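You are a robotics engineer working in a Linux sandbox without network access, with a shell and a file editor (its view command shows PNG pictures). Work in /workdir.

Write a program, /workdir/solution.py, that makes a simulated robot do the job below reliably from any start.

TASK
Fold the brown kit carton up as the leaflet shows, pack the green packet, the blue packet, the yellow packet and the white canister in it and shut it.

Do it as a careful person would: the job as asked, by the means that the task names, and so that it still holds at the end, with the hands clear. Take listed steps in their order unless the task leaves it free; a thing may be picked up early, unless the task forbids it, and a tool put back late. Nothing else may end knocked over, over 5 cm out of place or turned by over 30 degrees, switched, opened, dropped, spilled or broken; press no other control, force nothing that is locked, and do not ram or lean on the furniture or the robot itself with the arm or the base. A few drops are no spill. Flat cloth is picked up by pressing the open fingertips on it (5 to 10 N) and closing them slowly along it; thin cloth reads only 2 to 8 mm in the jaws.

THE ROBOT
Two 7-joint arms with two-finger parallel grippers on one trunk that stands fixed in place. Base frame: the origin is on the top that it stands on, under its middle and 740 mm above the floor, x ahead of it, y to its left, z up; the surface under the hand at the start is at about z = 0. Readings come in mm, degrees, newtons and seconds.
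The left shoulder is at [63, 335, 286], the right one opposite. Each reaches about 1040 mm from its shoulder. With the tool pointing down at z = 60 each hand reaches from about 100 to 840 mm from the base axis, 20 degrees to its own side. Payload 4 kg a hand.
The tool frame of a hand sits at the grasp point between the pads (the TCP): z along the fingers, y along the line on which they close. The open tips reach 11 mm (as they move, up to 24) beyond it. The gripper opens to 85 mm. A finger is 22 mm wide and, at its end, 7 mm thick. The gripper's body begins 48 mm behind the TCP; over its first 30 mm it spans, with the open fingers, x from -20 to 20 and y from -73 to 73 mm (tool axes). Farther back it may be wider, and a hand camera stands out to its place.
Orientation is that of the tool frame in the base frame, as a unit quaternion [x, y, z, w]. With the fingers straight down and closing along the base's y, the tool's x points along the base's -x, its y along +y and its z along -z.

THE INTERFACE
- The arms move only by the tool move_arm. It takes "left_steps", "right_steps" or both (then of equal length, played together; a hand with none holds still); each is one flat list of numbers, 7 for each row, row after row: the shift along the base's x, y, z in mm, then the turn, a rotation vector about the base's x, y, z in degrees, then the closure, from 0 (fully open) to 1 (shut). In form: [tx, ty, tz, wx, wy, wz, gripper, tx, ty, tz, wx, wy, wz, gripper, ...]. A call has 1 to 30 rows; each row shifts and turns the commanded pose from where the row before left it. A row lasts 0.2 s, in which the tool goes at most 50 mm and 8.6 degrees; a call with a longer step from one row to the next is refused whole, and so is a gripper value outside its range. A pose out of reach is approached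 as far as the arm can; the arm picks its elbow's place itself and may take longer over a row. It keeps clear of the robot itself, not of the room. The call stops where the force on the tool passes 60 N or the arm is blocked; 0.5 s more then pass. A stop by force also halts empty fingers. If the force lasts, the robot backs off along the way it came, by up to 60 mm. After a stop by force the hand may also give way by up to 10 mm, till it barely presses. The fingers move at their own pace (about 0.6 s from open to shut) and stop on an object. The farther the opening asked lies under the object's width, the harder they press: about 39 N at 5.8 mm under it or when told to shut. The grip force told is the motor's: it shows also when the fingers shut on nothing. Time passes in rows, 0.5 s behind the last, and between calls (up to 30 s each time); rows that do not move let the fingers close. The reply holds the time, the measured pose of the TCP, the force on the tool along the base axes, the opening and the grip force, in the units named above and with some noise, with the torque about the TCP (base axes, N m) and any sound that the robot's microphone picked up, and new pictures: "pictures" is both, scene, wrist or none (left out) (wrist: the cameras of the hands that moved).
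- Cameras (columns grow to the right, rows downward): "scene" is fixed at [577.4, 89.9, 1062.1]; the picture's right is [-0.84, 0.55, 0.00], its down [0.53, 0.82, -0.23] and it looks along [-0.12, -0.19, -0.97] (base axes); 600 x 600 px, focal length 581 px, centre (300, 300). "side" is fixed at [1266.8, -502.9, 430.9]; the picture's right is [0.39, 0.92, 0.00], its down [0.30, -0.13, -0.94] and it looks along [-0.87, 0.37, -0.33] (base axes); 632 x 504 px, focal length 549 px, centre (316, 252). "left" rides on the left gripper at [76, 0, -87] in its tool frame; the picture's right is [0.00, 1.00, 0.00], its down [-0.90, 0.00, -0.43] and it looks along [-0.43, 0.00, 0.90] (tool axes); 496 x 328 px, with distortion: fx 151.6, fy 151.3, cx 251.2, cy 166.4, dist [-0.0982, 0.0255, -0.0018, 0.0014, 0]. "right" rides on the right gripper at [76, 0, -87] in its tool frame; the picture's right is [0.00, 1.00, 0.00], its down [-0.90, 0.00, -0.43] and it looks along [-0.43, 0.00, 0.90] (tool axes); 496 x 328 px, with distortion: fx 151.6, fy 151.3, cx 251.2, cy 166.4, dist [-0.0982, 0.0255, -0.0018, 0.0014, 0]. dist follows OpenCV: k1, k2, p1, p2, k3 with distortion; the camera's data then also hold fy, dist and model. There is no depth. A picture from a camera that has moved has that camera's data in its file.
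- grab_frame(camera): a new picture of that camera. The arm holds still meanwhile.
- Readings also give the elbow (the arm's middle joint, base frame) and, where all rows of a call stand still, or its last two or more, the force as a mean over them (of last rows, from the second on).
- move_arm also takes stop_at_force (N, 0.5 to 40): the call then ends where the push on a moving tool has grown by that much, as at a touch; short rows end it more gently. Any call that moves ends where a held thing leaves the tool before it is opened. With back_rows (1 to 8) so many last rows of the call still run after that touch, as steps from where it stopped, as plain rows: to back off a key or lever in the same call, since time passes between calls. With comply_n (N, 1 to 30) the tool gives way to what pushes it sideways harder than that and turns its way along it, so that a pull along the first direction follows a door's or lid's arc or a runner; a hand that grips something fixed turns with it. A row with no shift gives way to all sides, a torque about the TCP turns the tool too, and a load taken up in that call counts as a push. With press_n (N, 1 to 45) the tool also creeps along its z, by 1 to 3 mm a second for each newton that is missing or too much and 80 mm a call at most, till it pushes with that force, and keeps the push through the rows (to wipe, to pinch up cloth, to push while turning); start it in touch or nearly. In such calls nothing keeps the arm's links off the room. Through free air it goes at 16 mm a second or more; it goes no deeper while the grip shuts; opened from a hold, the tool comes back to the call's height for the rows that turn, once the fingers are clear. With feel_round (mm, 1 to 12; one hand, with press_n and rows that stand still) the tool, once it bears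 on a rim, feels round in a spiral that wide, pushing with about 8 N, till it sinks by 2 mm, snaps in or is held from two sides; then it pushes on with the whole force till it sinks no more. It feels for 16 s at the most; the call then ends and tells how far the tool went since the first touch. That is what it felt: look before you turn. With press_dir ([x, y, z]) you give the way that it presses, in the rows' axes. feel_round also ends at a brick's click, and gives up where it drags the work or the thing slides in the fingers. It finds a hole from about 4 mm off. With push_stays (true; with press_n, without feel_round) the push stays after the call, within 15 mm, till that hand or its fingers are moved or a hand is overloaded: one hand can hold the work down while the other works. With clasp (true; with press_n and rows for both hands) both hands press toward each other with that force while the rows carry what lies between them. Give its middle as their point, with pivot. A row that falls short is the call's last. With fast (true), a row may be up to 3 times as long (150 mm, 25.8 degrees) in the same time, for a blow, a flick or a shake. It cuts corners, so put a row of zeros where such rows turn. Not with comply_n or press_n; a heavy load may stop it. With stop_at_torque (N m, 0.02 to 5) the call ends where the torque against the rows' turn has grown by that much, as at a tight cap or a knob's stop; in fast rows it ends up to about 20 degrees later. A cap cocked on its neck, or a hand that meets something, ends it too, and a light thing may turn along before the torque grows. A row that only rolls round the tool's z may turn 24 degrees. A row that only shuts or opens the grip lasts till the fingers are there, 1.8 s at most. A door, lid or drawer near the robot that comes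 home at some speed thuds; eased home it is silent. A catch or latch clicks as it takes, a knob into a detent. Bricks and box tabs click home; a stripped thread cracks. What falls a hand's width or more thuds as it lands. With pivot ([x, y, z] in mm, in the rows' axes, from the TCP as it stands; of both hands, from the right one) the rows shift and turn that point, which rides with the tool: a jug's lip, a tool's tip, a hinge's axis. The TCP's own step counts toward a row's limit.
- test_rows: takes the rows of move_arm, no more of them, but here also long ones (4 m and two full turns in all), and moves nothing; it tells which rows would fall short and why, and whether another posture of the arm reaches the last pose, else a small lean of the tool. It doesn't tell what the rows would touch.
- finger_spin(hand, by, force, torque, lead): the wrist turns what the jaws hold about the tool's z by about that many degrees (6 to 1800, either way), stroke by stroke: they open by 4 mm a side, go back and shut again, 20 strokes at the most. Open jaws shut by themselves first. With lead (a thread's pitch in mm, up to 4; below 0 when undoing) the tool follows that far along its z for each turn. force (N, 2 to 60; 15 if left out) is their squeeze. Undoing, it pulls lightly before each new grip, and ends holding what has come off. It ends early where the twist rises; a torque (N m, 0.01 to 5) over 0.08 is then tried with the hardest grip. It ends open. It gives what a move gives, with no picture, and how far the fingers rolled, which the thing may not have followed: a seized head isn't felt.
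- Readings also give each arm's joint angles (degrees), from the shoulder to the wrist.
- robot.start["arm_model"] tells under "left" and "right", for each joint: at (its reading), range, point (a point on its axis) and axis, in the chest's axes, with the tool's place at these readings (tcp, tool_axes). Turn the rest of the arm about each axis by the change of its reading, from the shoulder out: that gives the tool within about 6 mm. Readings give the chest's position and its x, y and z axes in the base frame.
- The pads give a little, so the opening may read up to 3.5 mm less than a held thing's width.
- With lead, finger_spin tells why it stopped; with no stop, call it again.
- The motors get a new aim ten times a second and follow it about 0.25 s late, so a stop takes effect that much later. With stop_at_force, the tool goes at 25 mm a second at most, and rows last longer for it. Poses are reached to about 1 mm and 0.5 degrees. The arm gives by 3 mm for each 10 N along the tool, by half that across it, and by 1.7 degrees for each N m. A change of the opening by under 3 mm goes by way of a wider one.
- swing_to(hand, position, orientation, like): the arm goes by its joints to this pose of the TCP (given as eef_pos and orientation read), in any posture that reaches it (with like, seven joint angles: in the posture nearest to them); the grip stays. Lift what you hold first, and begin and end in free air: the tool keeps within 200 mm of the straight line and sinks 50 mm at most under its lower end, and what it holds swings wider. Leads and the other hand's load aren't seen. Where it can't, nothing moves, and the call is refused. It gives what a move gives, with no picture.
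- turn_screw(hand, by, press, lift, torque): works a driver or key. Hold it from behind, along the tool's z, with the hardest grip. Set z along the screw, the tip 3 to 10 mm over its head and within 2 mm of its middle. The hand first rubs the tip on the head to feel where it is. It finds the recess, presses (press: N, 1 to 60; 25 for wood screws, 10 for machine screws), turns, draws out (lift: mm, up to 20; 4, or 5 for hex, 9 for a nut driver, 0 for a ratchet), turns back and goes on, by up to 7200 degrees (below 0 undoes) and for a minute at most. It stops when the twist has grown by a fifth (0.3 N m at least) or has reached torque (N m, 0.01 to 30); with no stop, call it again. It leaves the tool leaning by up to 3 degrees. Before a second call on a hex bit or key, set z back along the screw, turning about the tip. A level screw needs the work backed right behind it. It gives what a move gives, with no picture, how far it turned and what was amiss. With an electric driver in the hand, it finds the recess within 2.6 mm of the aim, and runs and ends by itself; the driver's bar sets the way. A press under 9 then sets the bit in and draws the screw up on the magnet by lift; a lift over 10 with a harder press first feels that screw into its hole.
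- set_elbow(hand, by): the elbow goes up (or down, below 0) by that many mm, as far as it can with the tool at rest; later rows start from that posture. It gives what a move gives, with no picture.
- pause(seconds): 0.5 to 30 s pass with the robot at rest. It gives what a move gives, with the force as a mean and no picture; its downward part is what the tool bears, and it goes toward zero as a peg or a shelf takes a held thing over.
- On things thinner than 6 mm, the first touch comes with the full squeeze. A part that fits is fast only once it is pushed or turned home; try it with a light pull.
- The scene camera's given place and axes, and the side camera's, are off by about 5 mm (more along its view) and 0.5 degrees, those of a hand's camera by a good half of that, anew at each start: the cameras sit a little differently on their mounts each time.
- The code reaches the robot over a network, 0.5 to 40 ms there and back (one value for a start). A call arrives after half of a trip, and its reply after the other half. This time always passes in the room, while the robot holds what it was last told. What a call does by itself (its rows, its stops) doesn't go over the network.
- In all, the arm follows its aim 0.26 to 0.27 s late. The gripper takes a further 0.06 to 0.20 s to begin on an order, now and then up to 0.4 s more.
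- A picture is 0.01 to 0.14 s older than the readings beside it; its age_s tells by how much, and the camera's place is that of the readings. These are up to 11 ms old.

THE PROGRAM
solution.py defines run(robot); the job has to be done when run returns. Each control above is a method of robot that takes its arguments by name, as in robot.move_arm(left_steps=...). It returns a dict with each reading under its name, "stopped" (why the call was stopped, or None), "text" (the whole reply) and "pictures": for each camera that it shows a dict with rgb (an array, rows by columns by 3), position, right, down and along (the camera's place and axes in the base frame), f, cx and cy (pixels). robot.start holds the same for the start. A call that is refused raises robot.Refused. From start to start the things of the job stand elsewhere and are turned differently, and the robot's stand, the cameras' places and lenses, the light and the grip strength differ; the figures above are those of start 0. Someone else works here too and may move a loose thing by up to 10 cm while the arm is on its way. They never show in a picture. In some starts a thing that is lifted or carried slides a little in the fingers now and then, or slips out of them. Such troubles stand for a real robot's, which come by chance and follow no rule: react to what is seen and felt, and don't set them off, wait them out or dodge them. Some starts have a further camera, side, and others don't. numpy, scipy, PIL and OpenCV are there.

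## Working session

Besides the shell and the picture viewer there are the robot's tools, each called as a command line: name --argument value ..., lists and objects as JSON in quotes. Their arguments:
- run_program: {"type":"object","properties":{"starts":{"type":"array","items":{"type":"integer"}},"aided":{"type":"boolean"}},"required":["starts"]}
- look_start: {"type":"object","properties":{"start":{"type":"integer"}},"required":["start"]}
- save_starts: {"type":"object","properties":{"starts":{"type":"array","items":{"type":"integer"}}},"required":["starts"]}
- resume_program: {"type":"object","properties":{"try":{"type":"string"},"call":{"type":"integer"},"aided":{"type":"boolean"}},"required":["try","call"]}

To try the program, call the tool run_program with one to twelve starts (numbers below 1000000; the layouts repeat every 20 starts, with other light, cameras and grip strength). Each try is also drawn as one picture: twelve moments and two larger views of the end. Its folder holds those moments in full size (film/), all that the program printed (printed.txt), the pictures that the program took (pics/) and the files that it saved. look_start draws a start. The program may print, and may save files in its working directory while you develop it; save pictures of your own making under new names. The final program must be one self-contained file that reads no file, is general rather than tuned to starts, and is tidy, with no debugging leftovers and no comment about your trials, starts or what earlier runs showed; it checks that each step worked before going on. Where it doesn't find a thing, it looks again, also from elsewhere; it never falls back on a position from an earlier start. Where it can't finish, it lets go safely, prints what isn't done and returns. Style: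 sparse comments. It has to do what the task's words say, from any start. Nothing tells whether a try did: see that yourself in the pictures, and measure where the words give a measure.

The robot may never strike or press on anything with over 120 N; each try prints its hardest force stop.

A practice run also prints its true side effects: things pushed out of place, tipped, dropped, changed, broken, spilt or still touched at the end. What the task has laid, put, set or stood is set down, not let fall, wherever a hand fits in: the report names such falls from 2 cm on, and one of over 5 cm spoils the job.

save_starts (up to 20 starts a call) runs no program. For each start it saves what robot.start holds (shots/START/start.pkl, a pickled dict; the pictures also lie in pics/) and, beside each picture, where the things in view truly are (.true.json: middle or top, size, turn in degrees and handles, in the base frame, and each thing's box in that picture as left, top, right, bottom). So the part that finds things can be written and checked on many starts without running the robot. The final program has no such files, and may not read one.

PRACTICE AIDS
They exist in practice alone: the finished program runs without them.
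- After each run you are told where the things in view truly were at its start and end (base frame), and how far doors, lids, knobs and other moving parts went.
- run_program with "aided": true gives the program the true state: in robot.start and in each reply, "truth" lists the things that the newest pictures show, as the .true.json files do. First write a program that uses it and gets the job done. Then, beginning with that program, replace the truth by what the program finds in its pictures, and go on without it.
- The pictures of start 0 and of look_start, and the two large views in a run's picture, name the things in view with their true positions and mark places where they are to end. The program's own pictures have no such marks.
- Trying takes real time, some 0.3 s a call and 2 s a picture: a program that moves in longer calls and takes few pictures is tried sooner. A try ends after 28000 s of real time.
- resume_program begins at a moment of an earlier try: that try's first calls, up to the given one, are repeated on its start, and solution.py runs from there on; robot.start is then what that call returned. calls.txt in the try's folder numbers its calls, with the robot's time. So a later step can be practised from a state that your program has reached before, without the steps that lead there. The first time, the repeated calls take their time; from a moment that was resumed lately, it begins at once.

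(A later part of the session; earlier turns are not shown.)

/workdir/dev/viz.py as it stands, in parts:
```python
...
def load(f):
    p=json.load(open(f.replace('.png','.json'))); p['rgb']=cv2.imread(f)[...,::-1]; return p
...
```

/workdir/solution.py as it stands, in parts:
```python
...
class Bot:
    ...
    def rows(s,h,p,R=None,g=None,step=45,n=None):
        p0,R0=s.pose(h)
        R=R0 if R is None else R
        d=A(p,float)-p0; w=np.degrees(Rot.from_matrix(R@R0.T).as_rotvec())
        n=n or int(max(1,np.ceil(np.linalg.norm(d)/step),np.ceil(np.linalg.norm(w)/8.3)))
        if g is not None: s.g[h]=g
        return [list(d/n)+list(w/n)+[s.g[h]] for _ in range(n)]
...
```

View /workdir/tmp/m.png

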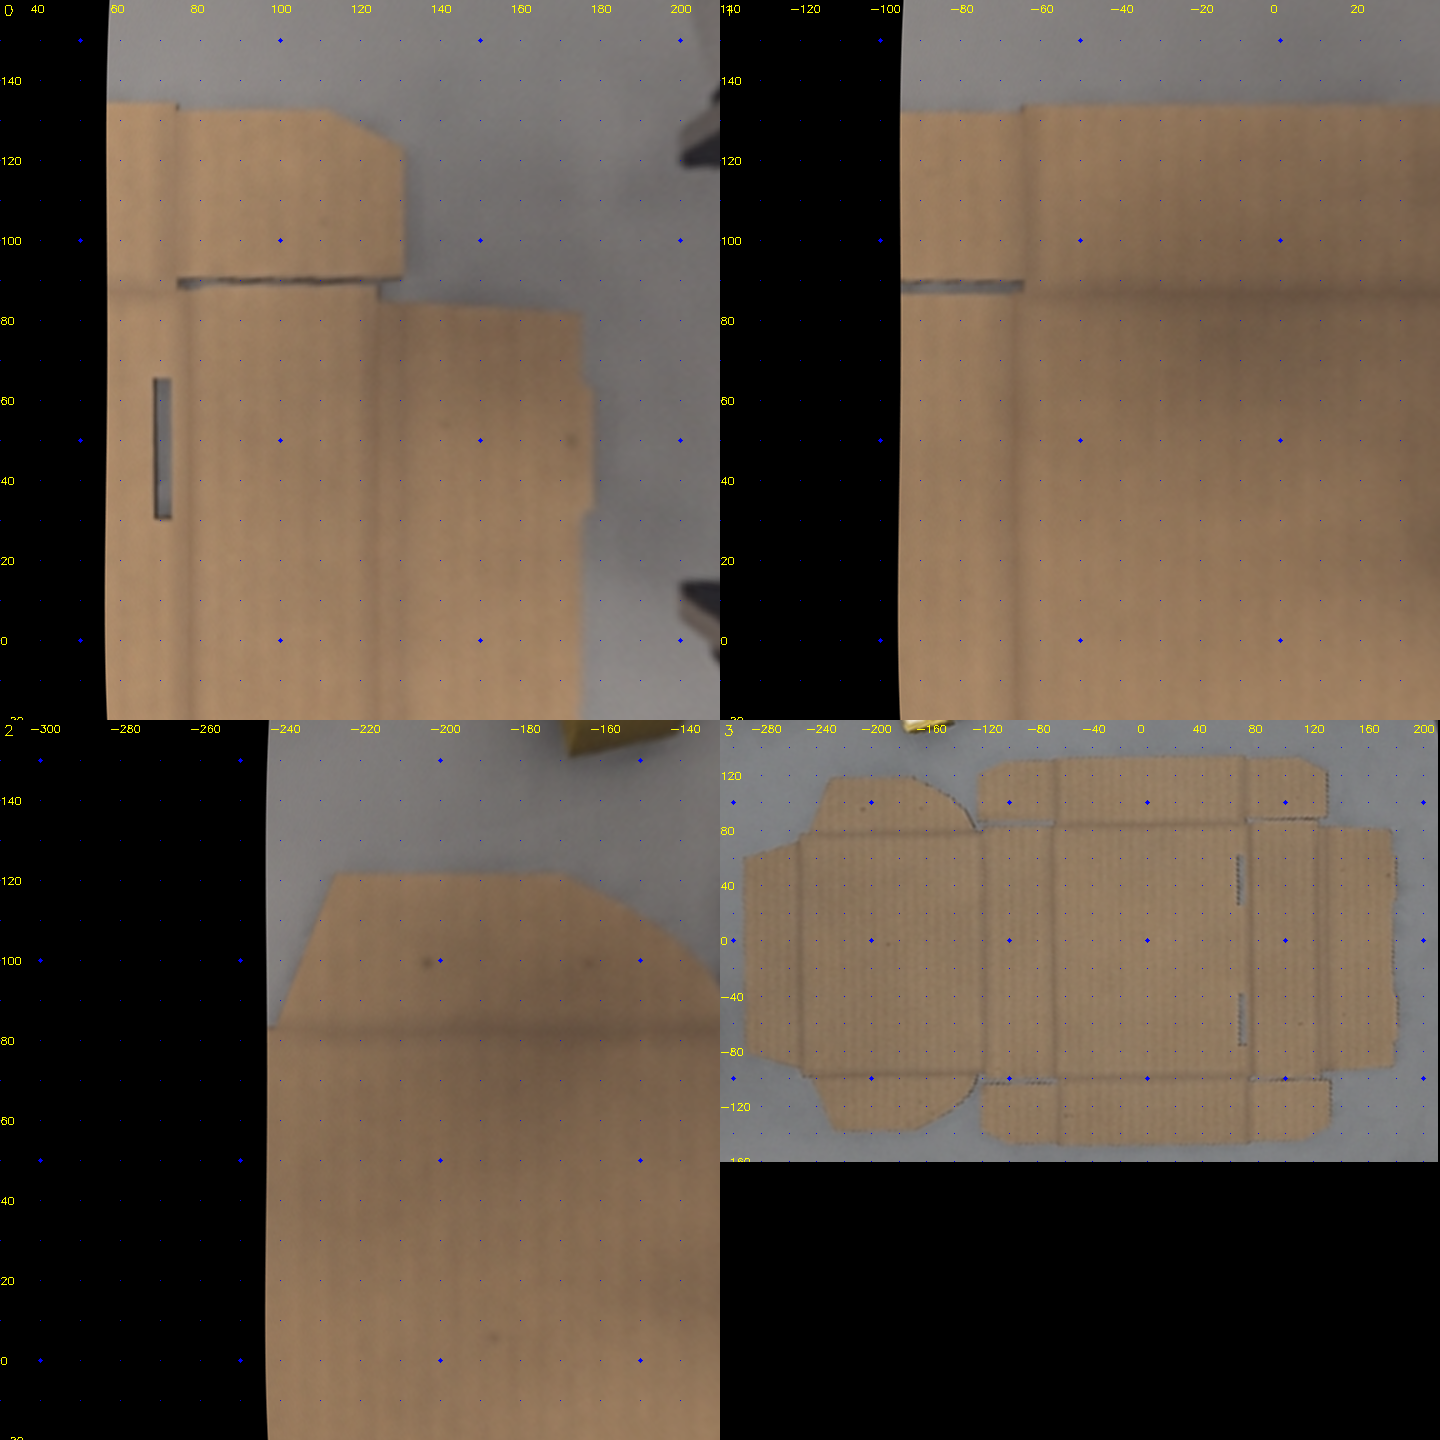

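```bash
cd /workdir; python3 - <<'E'
import json,glob,pickle,numpy as np,collections
acc=collections.defaultdict(list)
for s in range(20):
    T={}
    for f in glob.glob(f'shots/{s}/pics/*.true.json'):
        for t in json.load(open(f))['things']: T[t['name']]=t
    c=T['brown kit carton']; a=np.radians(c['yaw']-90)
    R=np.array([[np.cos(a),np.sin(a),0],[-np.sin(a),np.cos(a),0],[0,0,1]])
    o=np.array(c['centre'])*[1,1,0]
    for n,t in T.items():
        if 'brown' in n:
            for k in ('centre','pivot','top'):
                if k in t: acc[n,k].append(R@(np.array(t[k])-o))
            if 'handles' in t: acc[n,'handle'].append(R@(np.array(t['handles'][0])-o))
            if 'axis' in t: acc[n,'axis'].append(R@np.array(t['axis'])); acc[n,'so'].append(t['shut_open']+[0])
    print(s,[ (n[:5],(R@(np.array(t['centre'])-o)).round()[:2].tolist()) for n,t in sorted(T.items()) if 'brown' not in n], 'pole',(R@-o).round()[:2],'Lb',(R@([60,330,0]-o)).round()[:2],'Rb',(R@([60,-330,0]-o)).round()[:2])
for k in sorted(acc): print(k[0][16:],k[1],len(acc[k]),np.mean(acc[k],0).round(1),np.std(acc[k],0).round(1))
E
```

```text
0 [('blue ', [58.0, -242.0]), ('carto', [-148.0, -429.0]), ('green', [191.0, -203.0]), ('white', [-54.0, 264.0]), ('yello', [-160.0, 184.0])] pole [-283.  244.] Lb [-71. 503.] Rb [-391.  -74.]
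1 [('blue ', [-170.0, -187.0]), ('carto', [-403.0, -340.0]), ('green', [-48.0, -214.0]), ('white', [-85.0, 268.0]), ('yello', [18.0, 210.0])] pole [-167.  296.] Lb [146. 415.] Rb [-419.   75.]
2 [('blue ', [-12.0, -241.0]), ('carto', [-411.0, -377.0]), ('green', [-116.0, -241.0]), ('white', [23.0, 325.0]), ('yello', [-44.0, 216.0])] pole [-90. 308.] Lb [222. 432.] Rb [-338.   82.]
3 [('blue ', [56.0, -294.0]), ('carto', [-61.0, -449.0]), ('green', [199.0, -232.0]), ('white', [-35.0, 172.0]), ('yello', [-65.0, 263.0])] pole [-386.  177.] Lb [-488.  497.] Rb [-179.  -86.]
4 [('blue ', [54.0, -209.0]), ('green', [181.0, -158.0]), ('white', [-109.0, 251.0]), ('yello', [-57.0, 211.0])] pole [-321.   74.] Lb [-440.  388.] Rb [-100. -178.]
5 [('blue ', [-8.0, -236.0]), ('carto', [-168.0, -422.0]), ('green', [88.0, -274.0]), ('white', [-15.0, 202.0]), ('yello', [-78.0, 185.0])] pole [-300.  248.] Lb [-62. 484.] Rb [-440.  -57.]
6 [('blue ', [127.0, -356.0]), ('carto', [-61.0, -512.0]), ('green', [95.0, -213.0]), ('white', [-199.0, 172.0]), ('yello', [-24.0, 281.0])] pole [-286.   83.] Lb [-122.  375.] Rb [-336. -249.]
7 [('blue ', [92.0, -242.0]), ('green', [181.0, -277.0]), ('white', [-108.0, 183.0]), ('yello', [-248.0, 177.0])] pole [-298.   17.] Lb [-187.  333.] Rb [-290. -318.]
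8 [('blue ', [-69.0, -195.0]), ('carto', [-358.0, -322.0]), ('green', [-72.0, -313.0]), ('white', [240.0, 240.0]), ('yello', [59.0, 206.0])] pole [-73. 349.] Lb [249. 440.] Rb [-344.  151.]
9 [('blue ', [194.0, -308.0]), ('green', [52.0, -194.0]), ('white', [-175.0, 183.0]), ('yello', [-133.0, 237.0])] pole [-462.   23.] Lb [-607.  325.] Rb [-219. -209.]
10 [('blue ', [-17.0, -248.0]), ('carto', [-194.0, -408.0]), ('green', [91.0, -215.0]), ('white', [-26.0, 204.0]), ('yello', [63.0, 233.0])] pole [252.  14.] Lb [ 227. -320.] Rb [158. 336.]
11 [('blue ', [-17.0, -269.0]), ('carto', [-242.0, -386.0]), ('green', [84.0, -208.0]), ('white', [-102.0, 194.0]), ('yello', [89.0, 234.0])] pole [223.  -9.] Lb [ 140. -334.] Rb [186. 325.]
12 [('blue ', [217.0, -314.0]), ('green', [203.0, -150.0]), ('white', [-83.0, 311.0]), ('yello', [-32.0, 260.0])] pole [-316.  117.] Lb [-178.  423.] Rb [-338. -218.]
13 [('blue ', [-54.0, -206.0]), ('carto', [-348.0, -370.0]), ('green', [54.0, -215.0]), ('white', [-9.0, 276.0]), ('yello', [65.0, 196.0])] pole [-128.  223.] Lb [157. 400.] Rb [-334.  -42.]
14 [('blue ', [129.0, -210.0]), ('carto', [-238.0, -369.0]), ('green', [-50.0, -211.0]), ('white', [-143.0, 198.0]), ('yello', [-29.0, 242.0])] pole [-244.  320.] Lb [ 35. 506.] Rb [-440.   48.]
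15 [('blue ', [169.0, -216.0]), ('carto', [-119.0, -458.0]), ('green', [67.0, -206.0]), ('white', [-32.0, 231.0]), ('yello', [-100.0, 185.0])] pole [-195.  150.] Lb [ -6. 427.] Rb [-274. -176.]
16 [('blue ', [199.0, -221.0]), ('carto', [5.0, -439.0]), ('green', [53.0, -187.0]), ('white', [-235.0, 201.0]), ('yello', [-66.0, 201.0])] pole [-287.  127.] Lb [-176.  444.] Rb [-279. -208.]
17 [('blue ', [18.0, -230.0]), ('green', [-67.0, -189.0]), ('white', [-25.0, 223.0]), ('yello', [-9.0, 349.0])] pole [-254.  299.] Lb [-177.  625.] Rb [-211.  -34.]
18 [('blue ', [97.0, -192.0]), ('green', [10.0, -226.0]), ('white', [-22.0, 315.0]), ('yello', [-121.0, 197.0])] pole [-286.  293.] Lb [-32. 512.] Rb [-447.   -1.]
19 [('blue ', [136.0, -330.0]), ('carto', [34.0, -551.0]), ('green', [299.0, -231.0]), ('white', [4.0, 257.0]), ('yello', [-82.0, 199.0])] pole [-246.   -1.] Lb [-135.  315.] Rb [-239. -337.]
 centre 20 [0. 0. 2.] [0. 0. 0.]
 back wall axis 10 [0. 1. 0.] [0. 0. 0.]
 back wall centre 10 [-96.2   0.2   2. ] [0.5 0.6 0. ]
 back wall pivot 10 [-71.5   0.    2. ] [0.6 0.4 0. ]
 back wall so 10 [90.  0.  0.] [0. 0. 0.]
 front wall axis 16 [-0. -1.  0.] [0. 0. 0.]
 front wall centre 16 [96.3 -0.3  2. ] [0.5 0.5 0. ]
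 front wall pivot 16 [71.5 -0.1  2. ] [0.5 0.4 0. ]
 front wall so 16 [90.  0.  0.] [0. 0. 0.]
 inner wall axis 17 [-0. -1.  0.] [0. 0. 0.]
 inner wall centre 17 [151.5  -0.5   2. ] [0.4 0.7 0. ]
 inner wall handle 17 [167.6  -0.3   2. ] [0.4 0.7 0. ]
 inner wall pivot 17 [127.5  -0.3   2. ] [0.3 0.6 0. ]
 inner wall so 17 [90.  0.  0.] [0. 0. 0.]
 inside top 20 [-1.6 -0.   3. ] [0.4 0.5 0. ]
 left back ear axis 17 [0. 1. 0.] [0. 0. 0.]
 left back ear centre 17 [ -96.1 -115.9    2. ] [0.6 0.5 0. ]
 left back ear handle 17 [-116.9 -106.     2. ] [0.6 0.5 0. ]
 left back ear pivot 17 [ -68.3 -116.6    2. ] [0.6 0.4 0. ]
 left back ear so 17 [90.  0.  0.] [0. 0. 0.]
 left front ear axis 18 [-0. -1.  0.] [0. 0. 0.]
 left front ear centre 18 [  97.2 -116.3    2. ] [0.5 0.6 0. ]
 left front ear handle 18 [ 120.  -106.4    2. ] [0.5 0.5 0. ]
 left front ear pivot 18 [  68. -117.    2.] [0.6 0.4 0. ]
 left front ear so 18 [90.  0.  0.] [0. 0. 0.]
 left lid wing axis 11 [-1.  0.  0.] [0. 0. 0.]
 left lid wing centre 11 [-190.5 -105.2    2. ] [0.4 0.7 0. ]
 left lid wing handle 11 [-202.  -119.8    2. ] [0.4 0.9 0. ]
 left lid wing pivot 11 [-187.5  -86.8    2. ] [0.5 0.8 0. ]
 left lid wing so 11 [90.  0.  0.] [0. 0. 0.]
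 left side axis 19 [-1.  0.  0.] [0. 0. 0.]
 left side centre 19 [  -0.3 -116.2    2. ] [0.7 0.4 0. ]
 left side pivot 19 [ -0.3 -91.5   2. ] [0.6 0.5 0. ]
 left side so 19 [90.  0.  0.] [0. 0. 0.]
 lid axis 4 [-0.  1.  0.] [0. 0. 0.]
 lid centre 4 [-187.4   -0.3    2. ] [0.3 1.  0. ]
 lid pivot 4 [-1.206e+02 -1.000e-01  2.000e+00] [0.4 0.4 0. ]
 lid so 4 [90.  0.  0.] [0. 0. 0.]
 lid flap axis 3 [0. 1. 0.] [0. 0. 0.]
 lid flap centre 3 [-2.739e+02 -2.000e-01  2.000e+00] [0.3 1.1 0. ]
 lid flap handle 3 [-287.    -0.3    2. ] [0.3 1.3 0. ]
 lid flap pivot 3 [-253.9    0.3    2. ] [0.3 1.4 0. ]
 lid flap so 3 [90.  0.  0.] [0. 0. 0.]
 right back ear axis 9 [0. 1. 0.] [0. 0. 0.]
 right back ear centre 9 [-95.5 116.    2. ] [0.5 0.5 0. ]
 right back ear handle 9 [-116.8  112.1    2. ] [0.8 0.6 0. ]
 right back ear pivot 9 [-68.  116.9   2. ] [0.8 0.4 0. ]
 right back ear so 9 [90.  0.  0.] [0. 0. 0.]
 right front ear axis 17 [-0. -1.  0.] [0. 0. 0.]
 right front ear centre 17 [ 97.8 115.7   2. ] [0.5 0.5 0. ]
 right front ear handle 17 [120.5 111.6   2. ] [0.6 0.7 0. ]
 right front ear pivot 17 [ 68.6 116.6   2. ] [0.7 0.4 0. ]
 right front ear so 17 [90.  0.  0.] [0. 0. 0.]
 right lid wing axis 4 [ 1. -0.  0.] [0. 0. 0.]
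 right lid wing centre 4 [-190.2  105.8    2. ] [0.5 1.  0. ]
 right lid wing handle 4 [-201.4  120.2    2. ] [0.6 1.3 0. ]
 right lid wing pivot 4 [-187.4   87.5    2. ] [0.5 1.2 0. ]
 right lid wing so 4 [90.  0.  0.] [0. 0. 0.]
 right side axis 18 [ 1. -0.  0.] [0. 0. 0.]
 right side centre 18 [  0.4 116.2   2. ] [0.7 0.3 0. ]
 right side pivot 18 [ 0.2 91.5  2. ] [0.6 0.4 0. ]
 right side so 18 [90.  0.  0.] [0. 0. 0.]
 wall top axis 17 [-0. -1.  0.] [0. 0. 0.]
 wall top centre 17 [124.1  -0.4   2. ] [0.4 0.6 0. ]
 wall top pivot 17 [120.7  -0.3   2. ] [0.3 0.7 0. ]
 wall top so 17 [90.  0.  0.] [0. 0. 0.]
```

```bash
cd /workdir; cat > dev/lib0.py <<'E'
import numpy as np, cv2, pickle
from scipy.spatial.transform import Rotation as Rot
np.set_printoptions(precision=1,suppress=True,linewidth=200)
def A(*v): return np.array(v[0] if len(v)==1 else v,float)
def unit(v):
    v=np.asarray(v,float); return v/np.linalg.norm(v)
def frame(z,x):
    z=unit(z); x=np.asarray(x,float); x=unit(x-z*(x@z)); return np.column_stack([x,np.cross(z,x),z])
def rot(ax,deg): return Rot.from_rotvec(unit(ax)*np.radians(deg)).as_matrix()
def sd(a): return np.sin(np.radians(a))
def cd(a): return np.cos(np.radians(a))
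X,Y,Z=np.eye(3)
def reach(g):
    y=37-42.7*g; return 11+np.sqrt(57.5**2-y*y)-44
class Bot:
    def __init__(s,robot):
        s.r=robot; s.last=robot.start; s.g={h:(0. if s.last[h+'_grip_width']>80 else 1.) for h in('left','right')}
        s.C=np.eye(3); s.o=np.zeros(3); s.cmd={h:s.pose(h) for h in s.g}; s.T={}
        s.upd(robot.start)
    def upd(s,r):
        s.T={t['name'].replace('brown kit carton','').strip():t for t in r.get('truth',[])}
    def setframe(s):
        t=s.T['']; s.o=A(t['centre'])*[1,1,0]; s.C=rot(Z,t['yaw']-90)
    def pose(s,h):
        return A(s.last[h+'_eef_pos']), Rot.from_quat(s.last[h+'_orientation']).as_matrix()
    def sync(s,h): s.cmd[h]=s.pose(h)
    def tip(s,h):
        p,R=s.pose(h); return s.C.T@(p+R[:,2]*24-s.o)
    def F(s,h): return s.C.T@A(s.last[h+'_force'])
    def W(s,p,R,g=1,off=None):
        R=s.C@R; off=A(0,0,24) if off is None else A(off)
        return (s.o+s.C@A(p)-R@off,R,g)
    def run(s,left=None,right=None,step=45,hold=0,**k):
        ws={h:w for h,w in(('left',left),('right',right)) if w}
        N=max(len(w) for w in ws.values()); rows={h:[] for h in ws}
        for i in range(N):
            seg={}; n=1
            for h,w in ws.items():
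                p,R,g=w[min(i,len(w)-1)]; p0,R0=s.cmd[h]
                d=p-p0; v=np.degrees(Rot.from_matrix(R@R0.T).as_rotvec())
                n=max(n,int(np.ceil(np.linalg.norm(d)/step)),int(np.ceil(np.linalg.norm(v)/8.3)))
                seg[h]=(d,v,g); s.cmd[h]=(p,R); s.g[h]=g
            for h,(d,v,g) in seg.items(): rows[h]+=[list(d/n)+list(v/n)+[g]]*n
        for h in ws: rows[h]+=[[0]*6+[s.g[h]]]*hold
        n=len(next(iter(rows.values())))
        for i in range(0,n,30):
            s.last=s.r.move_arm(**{h+'_steps':[float(x) for r in rows[h][i:i+30] for x in r] for h in ws},**k)
            extra=[l for l in s.last['text'].split('\n') if not l.startswith(('time_s','left_','right_','chest','left joints','right joints','truth'))]
            if extra: print('  !',extra)
            if s.last['stopped']:
                print('  STOP',s.last['stopped'])
                for h in ws: s.sync(h)
                break
        return s.last
    def log(s,m=''):
        print(f"{s.last['time_s']:.1f} {m}",*[f"{h[0]}: tip{s.tip(h)} err{s.C.T@(s.pose(h)[0]-s.cmd[h][0])} F{s.F(h)} w{s.last[h+'_grip_width']}" for h in s.g])
    def look(s,m='',cams=('side',)):
        T={}
        for cam in cams:
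            r=s.r.grab_frame(camera=cam); s.upd(r); T.update(s.T)
        s.T=T
        ab=lambda n:''.join(w[0] for w in n.split()) if ' ' in n else n
        c=T.get('')
        print(f"{r['time_s']:.1f} LOOK {m}",(s.C.T@(A(c['centre'])-s.o),c['yaw'],c['tilt']) if c else None,{ab(n):t['now'] for n,t in T.items() if 'now' in t and abs(t['now'])>.5})
E
cat > dev/e2.py <<'E'
def run(robot):
    b=Bot(robot); b.setframe(); W=b.W
    RL=frame(-Z,Y); RR=frame(unit(-Z+.4*Y),-Y)
    b.run(left=[W([0,160,250],rot(Z,-30)@frame(-Z,-X)),W([0,160,150],RL),W([0,160,20],RL)],right=[W([0,-150,250],frame(-Z,-X)),W([0,-50,150],frame(-Z,-X-Y)),W([0,-50,100],RR),W([0,-50,20],RR)])
    b.log('above'); print(b.last['text'])
    b.run(left=[W([0,160,-5],RL)],step=2,stop_at_force=3); b.log('table'); 
    b.run(left=[W([0,160,5],RL)]); b.log('up')
    b.run(left=[W([0,160,-2],RL)],step=2); b.log('-2')
    b.run(left=[W([0,160,-2],RL)],hold=3); b.log('-2')
    b.run(left=[W([0,160,-2],RL)],hold=3); b.log('-2')
    b.run(left=[W([0,160,1],RL)],hold=3); b.log('1')
    b.run(right=[W([0,-50,0],RR)],step=2,stop_at_force=3); b.log('base')
    b.last=robot.move_arm(right_steps=[0,0,0,0,0,0,1]*5,press_n=12,push_stays=True); b.log('press')
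    b.run(left=[W([0,145,1],RL)],step=1,stop_at_force=3); b.log('edge')
    t=b.tip('left'); r=t[1]-11-91.5
    for a0,a1 in((0,10),(10,30),(30,60),(60,90)):
        b.run(left=[W([0,91.5+11+r*cd(a),t[2]+r*sd(a)-(10*(a-45)/45 if a>45 else 0)],RL) for a in np.arange(a0+2.5,a1+.1,2.5)],hold=2); b.log(a1); b.look()
    b.run(left=[W([0,160,35],RL)],step=10); b.look('released')
    robot.pause(seconds=10); b.look('10s')
    for yy in(80,70,60):
        b.run(left=[W([0,yy+11,30],RL)],step=10,hold=2); b.log(yy); b.look()
        b.run(left=[W([0,160,30],RL)],step=10); b.look('released')
    robot.pause(seconds=30); b.look('30s',('side','left','scene'))
E
cat dev/lib0.py dev/e2.py > solution.py
```

```text
(no output)
```

run_program --starts '[5]' --aided true

```text
start 5: the program crashed; ended at 23 s after 12 calls; force stops 0; side effects: carton leaflet is still touched; picture: runs/003_start5/film.png
truly, at the start (base frame, mm): brown kit carton middle [388.0, -31.0, 2.0], turned 125.0 degrees; green packet middle [617.0, -205.0, 9.0], turned -68.0 degrees; brown kit carton inside top [387.0, -32.0, 3.0], turned 125.0 degrees; blue packet middle [517.0, -229.0, 9.0], turned 106.0 degrees; yellow packet middle [218.0, 76.0, 9.0], turned 153.0 degrees; white canister middle [260.0, 126.0, 9.0], turned 79.0 degrees; brown kit carton right front ear middle [402.0, 120.0, 2.0], turned to -0.0 degrees (shut 90.0, open 0.0); brown kit carton wall top middle [491.0, 39.0, 2.0], turned to -0.0 degrees (shut 90.0, open 0.0); brown kit carton inner wall middle [513.0, 55.0, 2.0], turned to -0.0 degrees (shut 90.0, open 0.0); brown kit carton front wall middle [468.0, 24.0, 2.0], turned to -0.0 degrees (shut 90.0, open 0.0); carton leaflet middle [493.0,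 -473.0, 133.0], turned 145.0 degrees; brown kit carton left side middle [455.0, -127.0, 2.0], turned to 0.0 degrees (shut 90.0, open 0.0); brown kit carton left back ear middle [376.0, -181.0, 2.0], turned to 0.0 degrees (shut 90.0, open 0.0); brown kit carton right side middle [322.0, 64.0, 2.0], turned to 0.0 degrees (shut 90.0, open 0.0); brown kit carton left front ear middle [535.0, -71.0, 2.0], turned to -0.0 degrees (shut 90.0, open 0.0); brown kit carton left lid wing middle [292.0, -226.0, 2.0], turned to 0.0 degrees (shut 90.0, open 0.0)
truly, at the end (base frame, mm): brown kit carton middle [388.0, -31.0, 2.0], turned 125.0 degrees; green packet middle [617.0, -205.0, 9.0], turned -68.0 degrees; brown kit carton inside top [387.0, -32.0, 3.0], turned 125.0 degrees; blue packet middle [517.0, -229.0, 9.0], turned 106.0 degrees; yellow packet middle [218.0, 76.0, 9.0], turned 153.0 degrees; white canister middle [260.0, 126.0, 9.0], turned 79.0 degrees; brown kit carton left side middle [455.0, -127.0, 2.0], turned to 0.0 degrees (shut 90.0, open 0.0); brown kit carton back wall middle [309.0, -86.0, 2.0], turned to -0.0 degrees (shut 90.0, open 0.0); brown kit carton front wall middle [468.0, 24.0, 2.0], turned to -0.0 degrees (shut 90.0, open 0.0); brown kit carton left back ear middle [376.0, -181.0, 2.0], turned to 0.0 degrees (shut 90.0, open 0.0); brown kit carton left front ear middle [535.0, -71.0, 2.0], turned to -0.0 degrees (shut 90.0, open 0.0); brown kit carton right side middle [322.0, 64.0, 2.0], turned to 0.0 degrees (shut 90.0, open 0.0); brown kit carton wall top middle [491.0, 39.0, 2.0], turned to -0.0 degrees (shut 90.0, open 0.0); brown kit carton right back ear middle [244.0, 10.0, 2.0], turned to 0.0 degrees (shut 90.0, open 0.0); brown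 kit carton inner wall middle [513.0, 55.0, 2.0], turned to -0.0 degrees (shut 90.0, open 0.0); brown kit carton right front ear middle [402.0, 120.0, 2.0], turned to -0.0 degrees (shut 90.0, open 0.0)
truly, parts that move: brown kit carton right front ear turns from 90 (shut) to 0 (open) degrees: -0 at the start, -0 to -0 on the way, -0 at the end; brown kit carton wall top turns from 90 (shut) to 0 (open) degrees: -0 at the start, -0 to -0 on the way, -0 at the end; brown kit carton inner wall turns from 90 (shut) to 0 (open) degrees: -0 at the start, -0 to -0 on the way, -0 at the end; brown kit carton front wall turns from 90 (shut) to 0 (open) degrees: -0 at the start, -0 to -0 on the way, -0 at the end; brown kit carton left side turns from 90 (shut) to 0 (open) degrees: 0 at the start, 0 to 0 on the way, 0 at the end; brown kit carton left back ear turns from 90 (shut) to 0 (open) degrees: 0 at the start, 0 to 0 on the way, 0 at the end; brown kit carton right side turns from 90 (shut) to 0 (open) degrees: 0 at the start, 0 to 0 on the way, 0 at the end; brown kit carton left front ear turns from 90 (shut) to 0 (open) degrees: -0 at the start, -0 to -0 on the way, -0 at the end
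 [360.0, 0.0]
the right upper arm leant on something, up to 7 N
chest position: [0.1, 0.1, 285.8]
chest axes: [[1.0, 0.0, 0.0], [0.0, 1.0, 0.0], [0.0, 0.0, 1.0]]
7.4 table l: tip[ -1.4 160.2  60. ] err[-1.4  0.1 65. ] F[ 0.3  1.5 -0.3] w0.0 r: tip[ -0.5 -49.6 132.5] err[ -1.3   6.  114. ] F[ 0.1  0.4 -0.2] w0.1
8.1 up l: tip[ -2.3 159.7  70. ] err[-2.4 -0.4 65. ] F[0.  0.6 0. ] w0.0 r: tip[ -0.5 -49.6 132.5] err[ -1.3   6.  114. ] F[-0.4  0.3 -0.2] w0.1
9.5 -2 l: tip[ -1.3 159.5  63. ] err[-1.4 -0.6 65. ] F[ 1.   0.3 -1.6] w0.0 r: tip[ -0.5 -49.6 132.5] err[ -1.3   6.  114. ] F[ 0.2 -0.6  0.4] w0.1
10.8 -2 l: tip[ -1.3 159.5  63.2] err[-1.3 -0.6 65.2] F[-0.7 -0.3  0.9] w0.0 r: tip[ -0.5 -49.6 132.5] err[ -1.3   6.  114. ] F[-0.2 -0.2  0.2] w0.1
12.1 -2 l: tip[ -1.3 159.5  63.2] err[-1.3 -0.6 65.2] F[-0.4  0.4  0.4] w0.0 r: tip[ -0.5 -49.6 132.5] err[ -1.3   6.  114. ] F[-0.2  0.1  0.1] w0.1
13.4 1 l: tip[ -1.2 159.4  66. ] err[-1.2 -0.7 65. ] F[ 0.1 -0.8  0.5] w0.0 r: tip[ -0.5 -49.6 132.5] err[ -1.3   6.  114. ] F[-0.   0.6  1.3] w0.1
15.9 base l: tip[ -1.3 159.4  67.1] err[-1.4 -0.7 66.1] F[-0.7  0.1  0.1] w0.0 r: tip[ -1.2 -49.8 110.1] err[ -2.    5.8 111.6] F[-0.9  1.7 -0.3] w0.1
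17.5 press l: tip[ -1.3 159.4  67.1] err[-1.4 -0.7 66.1] F[-0.6  0.9  0.6] w0.0 r: tip[ -0.5 -46.4  84.9] err[-1.4  9.2 86.4] F[ 0.   0.6 -0.7] w0.1
21.2 edge l: tip[ -1.3 145.3  66.1] err[-1.3  0.2 65.1] F[-0.7 -0.3 -0.2] w0.0 r: tip[ -0.6 -46.4  77.2] err[-1.5  9.2 78.7] F[-0.1 -0.   0.1] w0.1
23.1 10 l: tip[ -1.3 145.5 138.4] err[-1.4  0.7 64.9] F[-0.3 -1.3  0.5] w0.0 r: tip[ -0.6 -46.4  77.2] err[-1.5  9.2 78.7] F[-0.3  1.   0.2] w0.1
Traceback (most recent call last):
  File "solution.py", line 81, in run
    b.run(left=[W([0,91.5+11+r*cd(a),t[2]+r*sd(a)-(10*(a-45)/45 if a>45 else 0)],RL) for a in np.arange(a0+2.5,a1+.1,2.5)],hold=2); b.log(a1); b.look()
                                                                                                                                               ~~~~~~^^
  File "solution.py", line 64, in look
    print(f"{r['time_s']:.1f} LOOK {m}",(s.C.T@(A(c['centre'])-s.o),c['yaw'],c['tilt']) if c else None,{ab(n):t['now'] for n,t in T.items() if 'now' in t and abs(t['now'])>.5})
             ~^^^^^^^^^^
KeyError: 'time_s'
```

```bash
cd /workdir; cat > dev/kin.py <<'E'
def axis_rot(a, t):
    x, y, z = a
    c, s = np.cos(t), np.sin(t)
    k = 1 - c
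    return np.array([[c + x * x * k, x * y * k - z * s, x * z * k + y * s],
                     [x * y * k + z * s, c + y * y * k, y * z * k - x * s],
                     [x * z * k - y * s, y * z * k + x * s, c + z * z * k]])


def rotvec(R):
    v = np.array([R[2, 1] - R[1, 2], R[0, 2] - R[2, 0], R[1, 0] - R[0, 1]]) / 2
    s, c = np.linalg.norm(v), (np.trace(R) - 1) / 2
    if s < 1e-6:
        return v if c > 0 else Rot.from_matrix(R).as_rotvec()
    return v / s * np.arctan2(s, c)


class Arm:
    def __init__(self, start, hand):
        m = start['arm_model'][hand]
        chest = A(start['chest position'])
        self.at = np.radians(m['at'])
        self.lo, self.hi = np.radians(m['range']).T
        self.points = A(m['point']) + chest
        self.axes = A([unit(a) for a in m['axis']])
        self.tcp = A(m['tcp']) + chest
        self.tool = Rot.from_matrix(A(m['tool_axes']).T).as_matrix()
        self.side = 1 if hand == 'left' else -1

    def fk(self, q):
        R, t = np.eye(3), np.zeros(3)
        pts, axes = np.empty((7, 3)), np.empty((7, 3))
        for i in range(7):
            pts[i], axes[i] = R @ self.points[i] + t, R @ self.axes[i]
            R = R @ axis_rot(self.axes[i], q[i] - self.at[i])
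            t = pts[i] - R @ self.points[i]
        return R @ self.tcp + t, R @ self.tool, pts, axes

    def ik(self, p, R, q, fix=None):
        q = q.copy()
        for _ in range(40):
            pp, RR, pts, axes = self.fk(q)
            e = np.r_[(p - pp) / 300, rotvec(R @ RR.T)]
            err = np.linalg.norm(e)
            if err < 1e-3:
                return q
            J = np.vstack([np.cross(axes, pp - pts).T / 300, axes.T])
            if fix is not None:
                J[:, fix] = 0
            dq = J.T @ np.linalg.solve(J @ J.T + 1e-3 * np.eye(6), e)
            q += dq * min(1, 0.5 / np.abs(dq).max())
        return None

    def postures(self, p, R, swivels=(0, -25, 25, -50, 50, -75, 75)):
        w = p - 310 * R[:, 2] - self.points[1]
        az = np.arctan2(w[1], w[0])
        for sw in np.radians(swivels):
            q = A(-self.side * az + sw * 0.6, 0.5, sw, 1.6, 0, 1.1, 0)
            Rq = self.fk(q)[1]
            q[6] = self.side * np.arctan2(Rq[:, 1] @ R[:, 0], Rq[:, 0] @ R[:, 0])
            q = self.ik(p, R, q, fix=2)
            if q is not None:
                yield (q + np.pi) % (2 * np.pi) - np.pi

    def margin(self, q):
        return np.degrees(np.minimum(q - self.lo, self.hi - q).min())

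    def follow(self, q, path):
        out = []
        for p, R, *_ in path:
            q = self.ik(p, R, q)
            if q is None:
                return None
            out.append(q)
        return out

    def best(self, path):
        found = []
        for q in self.postures(*path[0][:2]):
            qs = self.follow(q, path)
            if qs:
                m = min(self.margin(x) for x in qs)
                found.append((min(m, 25) - 0.1 * abs(np.degrees(q[2])), m, q))
        return max(found, key=lambda f: f[0]) if found else None
E
python3 - <<'E'
import re
s=open('dev/lib0.py').read()
s=s.replace("""        s.upd(robot.start)
""","""        s.upd(robot.start); s.arm={h:Arm(robot.start,h) for h in s.g}
    def swing(s,h,path):
        sc,m,q=s.arm[h].best(path); p,R,g=path[0]
        s.last=s.r.swing_to(hand=h,position=[float(x) for x in p],orientation=[float(x) for x in Rot.from_matrix(R).as_quat()],like=[float(x) for x in np.degrees(q)])
        s.sync(h); print(f"{s.last['time_s']:.1f} swing",h,'margin %.0f'%m,np.degrees(q),A(s.last[h+'_joint angles']),s.pose(h)[0]-p,s.last['stopped'])
""").replace("""{r['time_s']:.1f} LOOK""","""LOOK""").replace("""            if s.last['stopped']:
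                print('  STOP',s.last['stopped'])
""","""            if s.last['stopped'] or any('out of reach' in l for l in extra):
                print('  STOP',s.last['stopped'])
""")
open('dev/lib0.py','w').write(s)
s=open('dev/e2.py').read()
a=s.index("    b.run(left=[W([0,160,250]"); e=s.index("    b.log('above')")
s=s[:a]+"""    PL=[W([0,160,200],RL),W([0,160,20],RL),W([0,70,30],RL)]; PR=[W([0,-50,200],RR),W([0,-50,20],RR)]
    b.swing('left',PL); b.swing('right',PR)
    b.run(left=PL[:2],right=PR)
"""+s[e:]
open('dev/e2.py','w').write(s)
E
cat dev/lib0.py dev/kin.py dev/e2.py > solution.py
python3 - <<'E'
exec(open('solution.py').read())
import time
d=pickle.load(open('shots/5/start.pkl','rb'))
for h in('left','right'):
    a=Arm(d,h); p,R,_,_=a.fk(np.radians(d[h+'_joint angles'])); print(p,d[h+'_eef_pos'])
    t=time.time()
    for q in a.postures(A(350,a.side*100,100),frame(-Z,Y*a.side)): print(np.degrees(q),a.fk(q)[2][3])
    print(time.time()-t)
E
```

```text
[446.2 113.1 249.5] [445.6, 113.0, 249.6]
[  38.2   26.1    0.   117.9    0.    36.  -128.2] [208.9 219.8 663.7]
[  19.8   28.8  -25.   117.2   19.3   38.  -147.4] [250.4 268.  656. ]
[  56.8   27.2   25.   118.6  -18.3   37.9 -109.6] [171.8 170.5 658.8]
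[   3.5   36.4  -50.   116.6   39.7   45.4 -167.5] [306.  322.8 627.3]
[ 73.7  32.8  50.  119.1 -36.4  44.5 -90.9] [132.6 109.3 636.7]
[ -7.   52.4 -75.  116.3  59.2  63.  173.4] [386.1 380.4 547.3]
[ 85.9  46.3  75.  119.5 -53.9  59.8 -72.5] [ 92.1  23.3 572.2]
0.009246587753295898
[ 483.6 -247.2  250.9] [483.8, -247.6, 251.4]
[  38.2   26.1    0.   117.8   -0.    36.1 -128.2] [ 208.9 -219.6  663.7]
[  19.8   28.8  -25.   117.2   19.3   38.  -147.4] [ 250.3 -267.8  656. ]
[  56.8   27.2   25.   118.5  -18.3   37.9 -109.6] [ 171.8 -170.2  658.8]
[   3.5   36.4  -50.   116.6   39.6   45.4 -167.5] [ 305.9 -322.5  627.4]
[ 73.7  32.9  50.  119.1 -36.4  44.5 -90.9] [ 132.6 -109.   636.6]
[ -7.   52.4 -75.  116.3  59.2  63.  173.4] [ 386.  -380.2  547.5]
[ 85.9  46.3  75.  119.5 -53.9  59.8 -72.5] [ 92.2 -23.  572.1]
0.008748531341552734
```

run_program --starts '[12]' --aided true

```text
start 12: the program ran to its end; ended at 114 s after 40 calls; force stops 0; side effects: kit carton is still touched; picture: runs/004_start12/film.png
truly, at the start (base frame, mm): brown kit carton middle [335.0, -37.0, 2.0], turned 104.0 degrees; green packet middle [568.0, -134.0, 9.0], turned 37.0 degrees; brown kit carton inside top [333.0, -37.0, 3.0], turned 104.0 degrees; blue packet middle [621.0, -289.0, 9.0], turned 44.0 degrees; yellow packet middle [241.0, 208.0, 9.0], turned 68.0 degrees; white canister middle [179.0, 245.0, 9.0], turned -37.0 degrees; brown kit carton right front ear middle [401.0, 100.0, 2.0], turned to -0.0 degrees (shut 90.0, open 0.0); brown kit carton inner wall middle [482.0, 1.0, 2.0], turned to -0.0 degrees (shut 90.0, open 0.0); brown kit carton wall top middle [455.0, -6.0, 2.0], turned to -0.0 degrees (shut 90.0, open 0.0); brown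 kit carton front wall middle [428.0, -13.0, 2.0], turned to -0.0 degrees (shut 90.0, open 0.0); brown kit carton right side middle [306.0, 76.0, 2.0], turned to 0.0 degrees (shut 90.0, open 0.0); brown kit carton left side middle [364.0, -149.0, 2.0], turned to 0.0 degrees (shut 90.0, open 0.0); brown kit carton left front ear middle [458.0, -125.0, 2.0], turned to -0.0 degrees (shut 90.0, open 0.0); brown kit carton left back ear middle [271.0, -173.0, 2.0], turned to 0.0 degrees (shut 90.0, open 0.0); brown kit carton right back ear middle [214.0, 52.0, 2.0], turned to 0.0 degrees (shut 90.0, open 0.0); brown kit carton back wall middle [242.0, -61.0, 2.0], turned to -0.0 degrees (shut 90.0, open 0.0)
truly, at the end (base frame, mm): brown kit carton middle [335.0, -36.0, 2.0], turned 104.0 degrees; green packet middle [568.0, -134.0, 9.0], turned 37.0 degrees; brown kit carton inside top [333.0, -37.0, 3.0], turned 104.0 degrees; blue packet middle [621.0, -289.0, 9.0], turned 44.0 degrees; yellow packet middle [241.0, 208.0, 9.0], turned 68.0 degrees; white canister middle [179.0, 245.0, 9.0], turned -37.0 degrees; brown kit carton left side middle [364.0, -149.0, 2.0], turned to 0.0 degrees (shut 90.0, open 0.0); brown kit carton right side middle [306.0, 76.0, 2.0], turned to 0.0 degrees (shut 90.0, open 0.0); brown kit carton left front ear middle [459.0, -124.0, 2.0], turned to 0.0 degrees (shut 90.0, open 0.0); brown kit carton left back ear middle [271.0, -173.0, 2.0], turned to 0.0 degrees (shut 90.0, open 0.0); brown kit carton front wall middle [428.0, -12.0, 2.0], turned to 0.0 degrees (shut 90.0, open 0.0); brown kit carton right front ear middle [400.0, 100.0, 2.0], turned to -0.0 degrees (shut 90.0, open 0.0); brown kit carton back wall middle [242.0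, -60.0, 2.0], turned to 0.0 degrees (shut 90.0, open 0.0); brown kit carton right back ear middle [213.0, 52.0, 2.0], turned to 0.0 degrees (shut 90.0, open 0.0); brown kit carton wall top middle [455.0, -5.0, 2.0], turned to -0.0 degrees (shut 90.0, open 0.0); brown kit carton inner wall middle [482.0, 2.0, 2.0], turned to -0.0 degrees (shut 90.0, open 0.0)
truly, parts that move: brown kit carton right front ear turns from 90 (shut) to 0 (open) degrees: -0 at the start, -0 to -0 on the way, -0 at the end; brown kit carton inner wall turns from 90 (shut) to 0 (open) degrees: -0 at the start, -0 to -0 on the way, -0 at the end; brown kit carton wall top turns from 90 (shut) to 0 (open) degrees: -0 at the start, -0 to -0 on the way, -0 at the end; brown kit carton front wall turns from 90 (shut) to 0 (open) degrees: -0 at the start, -0 to -0 on the way, 0 at the end; brown kit carton right side turns from 90 (shut) to 0 (open) degrees: 0 at the start, 0 to 0 on the way, 0 at the end; brown kit carton left side turns from 90 (shut) to 0 (open) degrees: 0 at the start, 0 to 0 on the way, 0 at the end; brown kit carton left front ear turns from 90 (shut) to 0 (open) degrees: -0 at the start, -0 to -0 on the way, 0 at the end; brown kit carton left back ear turns from 90 (shut) to 0 (open) degrees: 0 at the start, 0 to 0 on the way, 0 at the end
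d): the force on the tool changed by as much as was asked; the commanded pose now lies on the row's line, as far along as the tool got
40.7 base l: tip[ -0.2 159.9   1.1] err[-0.1 -0.   0.1] F[ 1.  -0.6 -0.6] w0.0 r: tip[  1.5 -51.3   7.1] err[0. 0. 0.] F[-0.5 -0.3 -0.3] w0.0
42.3 press l: tip[ -0.2 159.9   1.1] err[-0.1 -0.   0.1] F[ 0.1 -0.1  0.3] w0.0 r: tip[  1.6 -51.1   6.7] err[ 0.1  0.3 -0.4] F[-1.6 -2.1 10.7] w0.0
  ! ["stopped in row 12 (left hand): the force on the tool changed by as much as was asked; the commanded pose now lies on the row's line, as far along as the tool got"]
  STOP stopped in row 12 (left hand): the force on the tool changed by as much as was asked; the commanded pose now lies on the row's line, as far along as the tool got
45.2 edge l: tip[ -0.3 151.8   1.4] err[0. 0. 0.] F[-0.1  0.1  0.1] w0.0 r: tip[  1.6 -51.2   6.7] err[ 0.   0.2 -0.4] F[-1.  -2.7 10.6] w0.0
46.9 10 l: tip[ -0.3 151.    9.7] err[-0.4 -0.1 -0.3] F[0.1 1.  0.7] w0.0 r: tip[  1.6 -51.2   6.7] err[ 0.   0.2 -0.4] F[-1.2 -2.3 10.8] w0.0
LOOK  (array([0., 0., 2.]), 104.0, 0) {}
49.6 30 l: tip[  0.1 145.1  26. ] err[ 0.  -0.1 -0.1] F[ 0.2 -0.9  0.1] w0.0 r: tip[  1.6 -51.1   6.7] err[ 0.1  0.3 -0.4] F[-1.3 -1.5 10.7] w0.0
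LOOK  (array([0., 0., 2.]), 104.0, 0) {}
53.0 60 l: tip[  0.3 127.2  40.3] err[ 0.2 -0.  -0.5] F[ 0.  -0.3 -0.2] w0.0 r: tip[  1.6 -51.    6.7] err[ 0.1  0.3 -0.4] F[-1.  -2.6 11.2] w0.0
LOOK  (array([0., 0., 2.]), 104.0, 0) {}
56.4 90 l: tip[ -0.  102.8  40.5] err[-0.1  0.3 -0.2] F[-0.1 -0.9 -0.4] w0.0 r: tip[  1.6 -51.    6.7] err[ 0.1  0.3 -0.4] F[-1.4 -1.9 10.3] w0.0
LOOK  (array([0., 0., 2.]), 104.0, 0) {}
LOOK released (array([0., 0., 2.]), 104.0, 0) {}
LOOK 10s (array([0., 0., 2.]), 104.0, 0) {}
71.2 80 l: tip[-0.1 90.8 29.4] err[-0.3 -0.2 -0.6] F[0.5 0.1 0.3] w0.0 r: tip[  1.7 -50.9   6.7] err[ 0.2  0.4 -0.4] F[-0.6 -1.2 11.1] w0.0
LOOK  (array([0., 0., 2.]), 104.0, 0) {}
LOOK released (array([0.2, 1. , 2. ]), 104.0, 0) {}
75.9 70 l: tip[-0.4 80.8 29.6] err[-0.5 -0.2 -0.4] F[-0.  -0.2 -0.5] w0.0 r: tip[  1.8 -50.8   6.7] err[ 0.2  0.5 -0.4] F[-0.8 -2.6 13.1] w0.0
LOOK  (array([0.2, 1. , 2. ]), 104.0, 0) {}
LOOK released (array([0.2, 1. , 2. ]), 104.0, 0) {}
80.9 60 l: tip[-0.6 70.7 29.3] err[-0.7 -0.3 -0.7] F[0.4 0.  0.2] w0.0 r: tip[  1.8 -50.8   6.7] err[ 0.2  0.5 -0.4] F[-1.6 -1.7 12.7] w0.0
LOOK  (array([0.2, 1. , 2. ]), 104.0, 0) {}
LOOK released (array([0.2, 1. , 2. ]), 104.0, 0) {}
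LOOK 30s (array([0.2, 1. , 2. ]), 104.0, 0) {}
```

```bash
cd /workdir; head -c 4200 runs/004_start12/printed.txt
```

```text
15.4 swing left margin 15 [  41.6    7.2    0.   115.5    0.    57.3 -145.6] [  39.     7.3   -3.1  115.4    0.6   57.4 -146.3] [-0.2  0.3 -0.1] None
27.4 swing right margin 19 [ 21.2  12.1   0.  114.5 -27.2  53.7 -80.9] [ 19.8  12.2  -1.8 114.5 -26.6  53.3 -81.3] [ 0.1 -0.  -0.5] None
29.0 above l: tip[ -0.2 158.6  19.3] err[-0.2 -1.4 -0.7] F[-0.1  0.  -0.3] w0.0 r: tip[  1.5 -51.4  20.5] err[ 1.6 -1.5  0.5] F[-0.6  0.5  0.6] w0.0
time_s: 29.0
left_eef_pos: [296.4, 116.8, 43.3]
left_orientation: [0.616, 0.788, 0.001, 0.0]
left_force: [-0.1, 0.0, -0.3]
left_wrist_torque: [0.01, 0.02, -0.01]
left_grip_width: 0.0
left_gripper_force: 28.1
left_joint angles: [42.2, 30.3, 0.4, 130.0, -0.2, 19.6, -145.6]
left_elbow: [219.4, 190.7, 647.3]
right_eef_pos: [351.2, -95.2, 42.8]
right_orientation: [0.774, -0.603, -0.152, -0.115]
right_force: [-0.7, 0.3, 0.6]
right_wrist_torque: [-0.02, -0.01, 0.01]
right_grip_width: 0.0
right_gripper_force: 29.6
right_joint angles: [11.9, 36.4, -11.9, 125.8, -44.2, 21.5, -55.4]
right_elbow: [302.9, -284.3, 626.7]
left joints allow a turn about the tool's z of: [360.0, -100.0]
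right joints allow a turn about the tool's z of: [140.0, -350.0]
chest position: [-0.1, -0.1, 285.7]
chest axes: [[1.0, 0.0, 0.0], [0.0, 1.0, 0.0], [0.0, 0.0, 1.0]]
  ! ["stopped in row 12 (left hand): the force on the tool changed by as much as was asked; the commanded pose now lies on the row's line, as far along as the tool got"]
  STOP stopped in row 12 (left hand): the force on the tool changed by as much as was asked; the commanded pose now lies on the row's line, as far along as the tool got
32.1 table l: tip[ -0.  159.7   0. ] err[0. 0. 0.] F[ 0.1 -0.   0.6] w0.0 r: tip[  1.6 -51.3  20.8] err[ 1.7 -1.4  0.8] F[ 0.1 -0.4  0. ] w0.0
32.8 up l: tip[ -0.  159.6   4.7] err[ 0.  -0.3 -0.3] F[0.2 0.  0.2] w0.0 r: tip[  1.6 -51.4  20.8] err[ 1.6 -1.5  0.8] F[-0.8  0.3 -0.9] w0.0
34.2 -2 l: tip[  0.2 159.7  -0.1] err[ 0.3 -0.2  1.9] F[-0.8  1.   5.9] w0.0 r: tip[  1.6 -51.3  20.8] err[ 1.7 -1.4  0.8] F[-0.   0.8 -0.2] w0.0
35.6 -2 l: tip[  0.3 159.6  -0.1] err[ 0.4 -0.2  1.9] F[-0.4  0.1  5.2] w0.0 r: tip[  1.6 -51.3  20.8] err[ 1.7 -1.4  0.8] F[-0.2 -0.1  0.6] w0.0
36.9 -2 l: tip[  0.3 159.6  -0.1] err[ 0.4 -0.2  1.9] F[0.3 0.3 4.9] w0.0 r: tip[  1.6 -51.3  20.8] err[ 1.7 -1.4  0.8] F[0.3 0.  0.6] w0.0
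38.3 1 l: tip[ -0.2 159.9   1.1] err[-0.1 -0.   0.1] F[-0.2  0.6  0.3] w0.0 r: tip[  1.6 -51.3  20.8] err[ 1.7 -1.4  0.8] F[ 0.3 -0.2  0.4] w0.0
  ! ["stopped in row 9 (right hand): the force on the tool changed by as much as was asked; the commanded pose now lies on the row's line, as far along as the tool got"]
  STOP stopped in row 9 (right hand): the force on the tool changed by as much as was asked; the commanded pose now lies on the row's line, as far along as the tool got
40.7 base l: tip[ -0.2 159.9   1.1] err[-0.1 -0.   0.1] F[ 1.  -0.6 -0.6] w0.0 r: tip[  1.5 -51.3   7.1] err[0. 0. 0.] F[-0.5 -0.3 -0.3] w0.0
42.3 press l: tip[ -0.2 159.9   1.1] err[-0.1 -0.   0.1] F[ 0.1 -0.1  0.3] w0.0 r: tip[  1.6 -51.1   6.7] err[ 0.1  0.3 -0.4] F[-1.6 -2.1 10.7] w0.0
  ! ["stopped in row 12 (left hand): the force on the tool changed by as much as was asked; the commanded pose now lies on the row's line, as far along as the tool got"]
  STOP stopped in row 12 (left hand): the force on the tool changed by as much as was asked; the commanded pose now lies on the row's line, as far along as the tool got
45.2 edge l: tip[ -0.3 151.8   1.4] err[0. 0. 0.] F[-0.1  0.1  0.1] w0.0 r: tip[  1.6 -51.2   6.7] err[ 0.   0.2 -0.4] F[-1.  -2.7 10.6] w0.0
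46.9 10 l: tip[ -0.3 151.    9.7] err[-0.4 -0.1 -0.3] F[0.1 1.  0.7] w0.0 r: tip[  1.6 -51.2   6.7] err[ 0.   0.2 -0.4] F[-1.2 -2.3 10.8] w0.0
LOOK  (array([0., 0., 2.]), 104.0, 0) {}
49.6 30 l: tip[  0.1 145.1  26. ] err[ 0.  -0.1 -0.1] F[ 0.2 -0.9  0.1] w0.0 r: tip[  1.6 -51.1   6.7] err[ 0.1  0.3 -0.4] F[-1.3 -1.5 10.7] w0.0
LOOK  (array([0., 0., 2.]), 104.0, 0) {}
53.0 60 l: tip[  0.3 127.2  40.3] err[ 0.2 -0.  -0.5] F[ 0.  -0.3 -0.2] w0.0 r: tip[  1.6 -51.    6.7] err[ 0.1  0.3 -0.4] F[-1.  -2.6 11.2] w0.0
LOOK  (array([0., 0., 2.]), 104.0, 0) {}
56.4 90 l: tip[ -0.  102.8  40.5] err[-0.1  0.3 -
```

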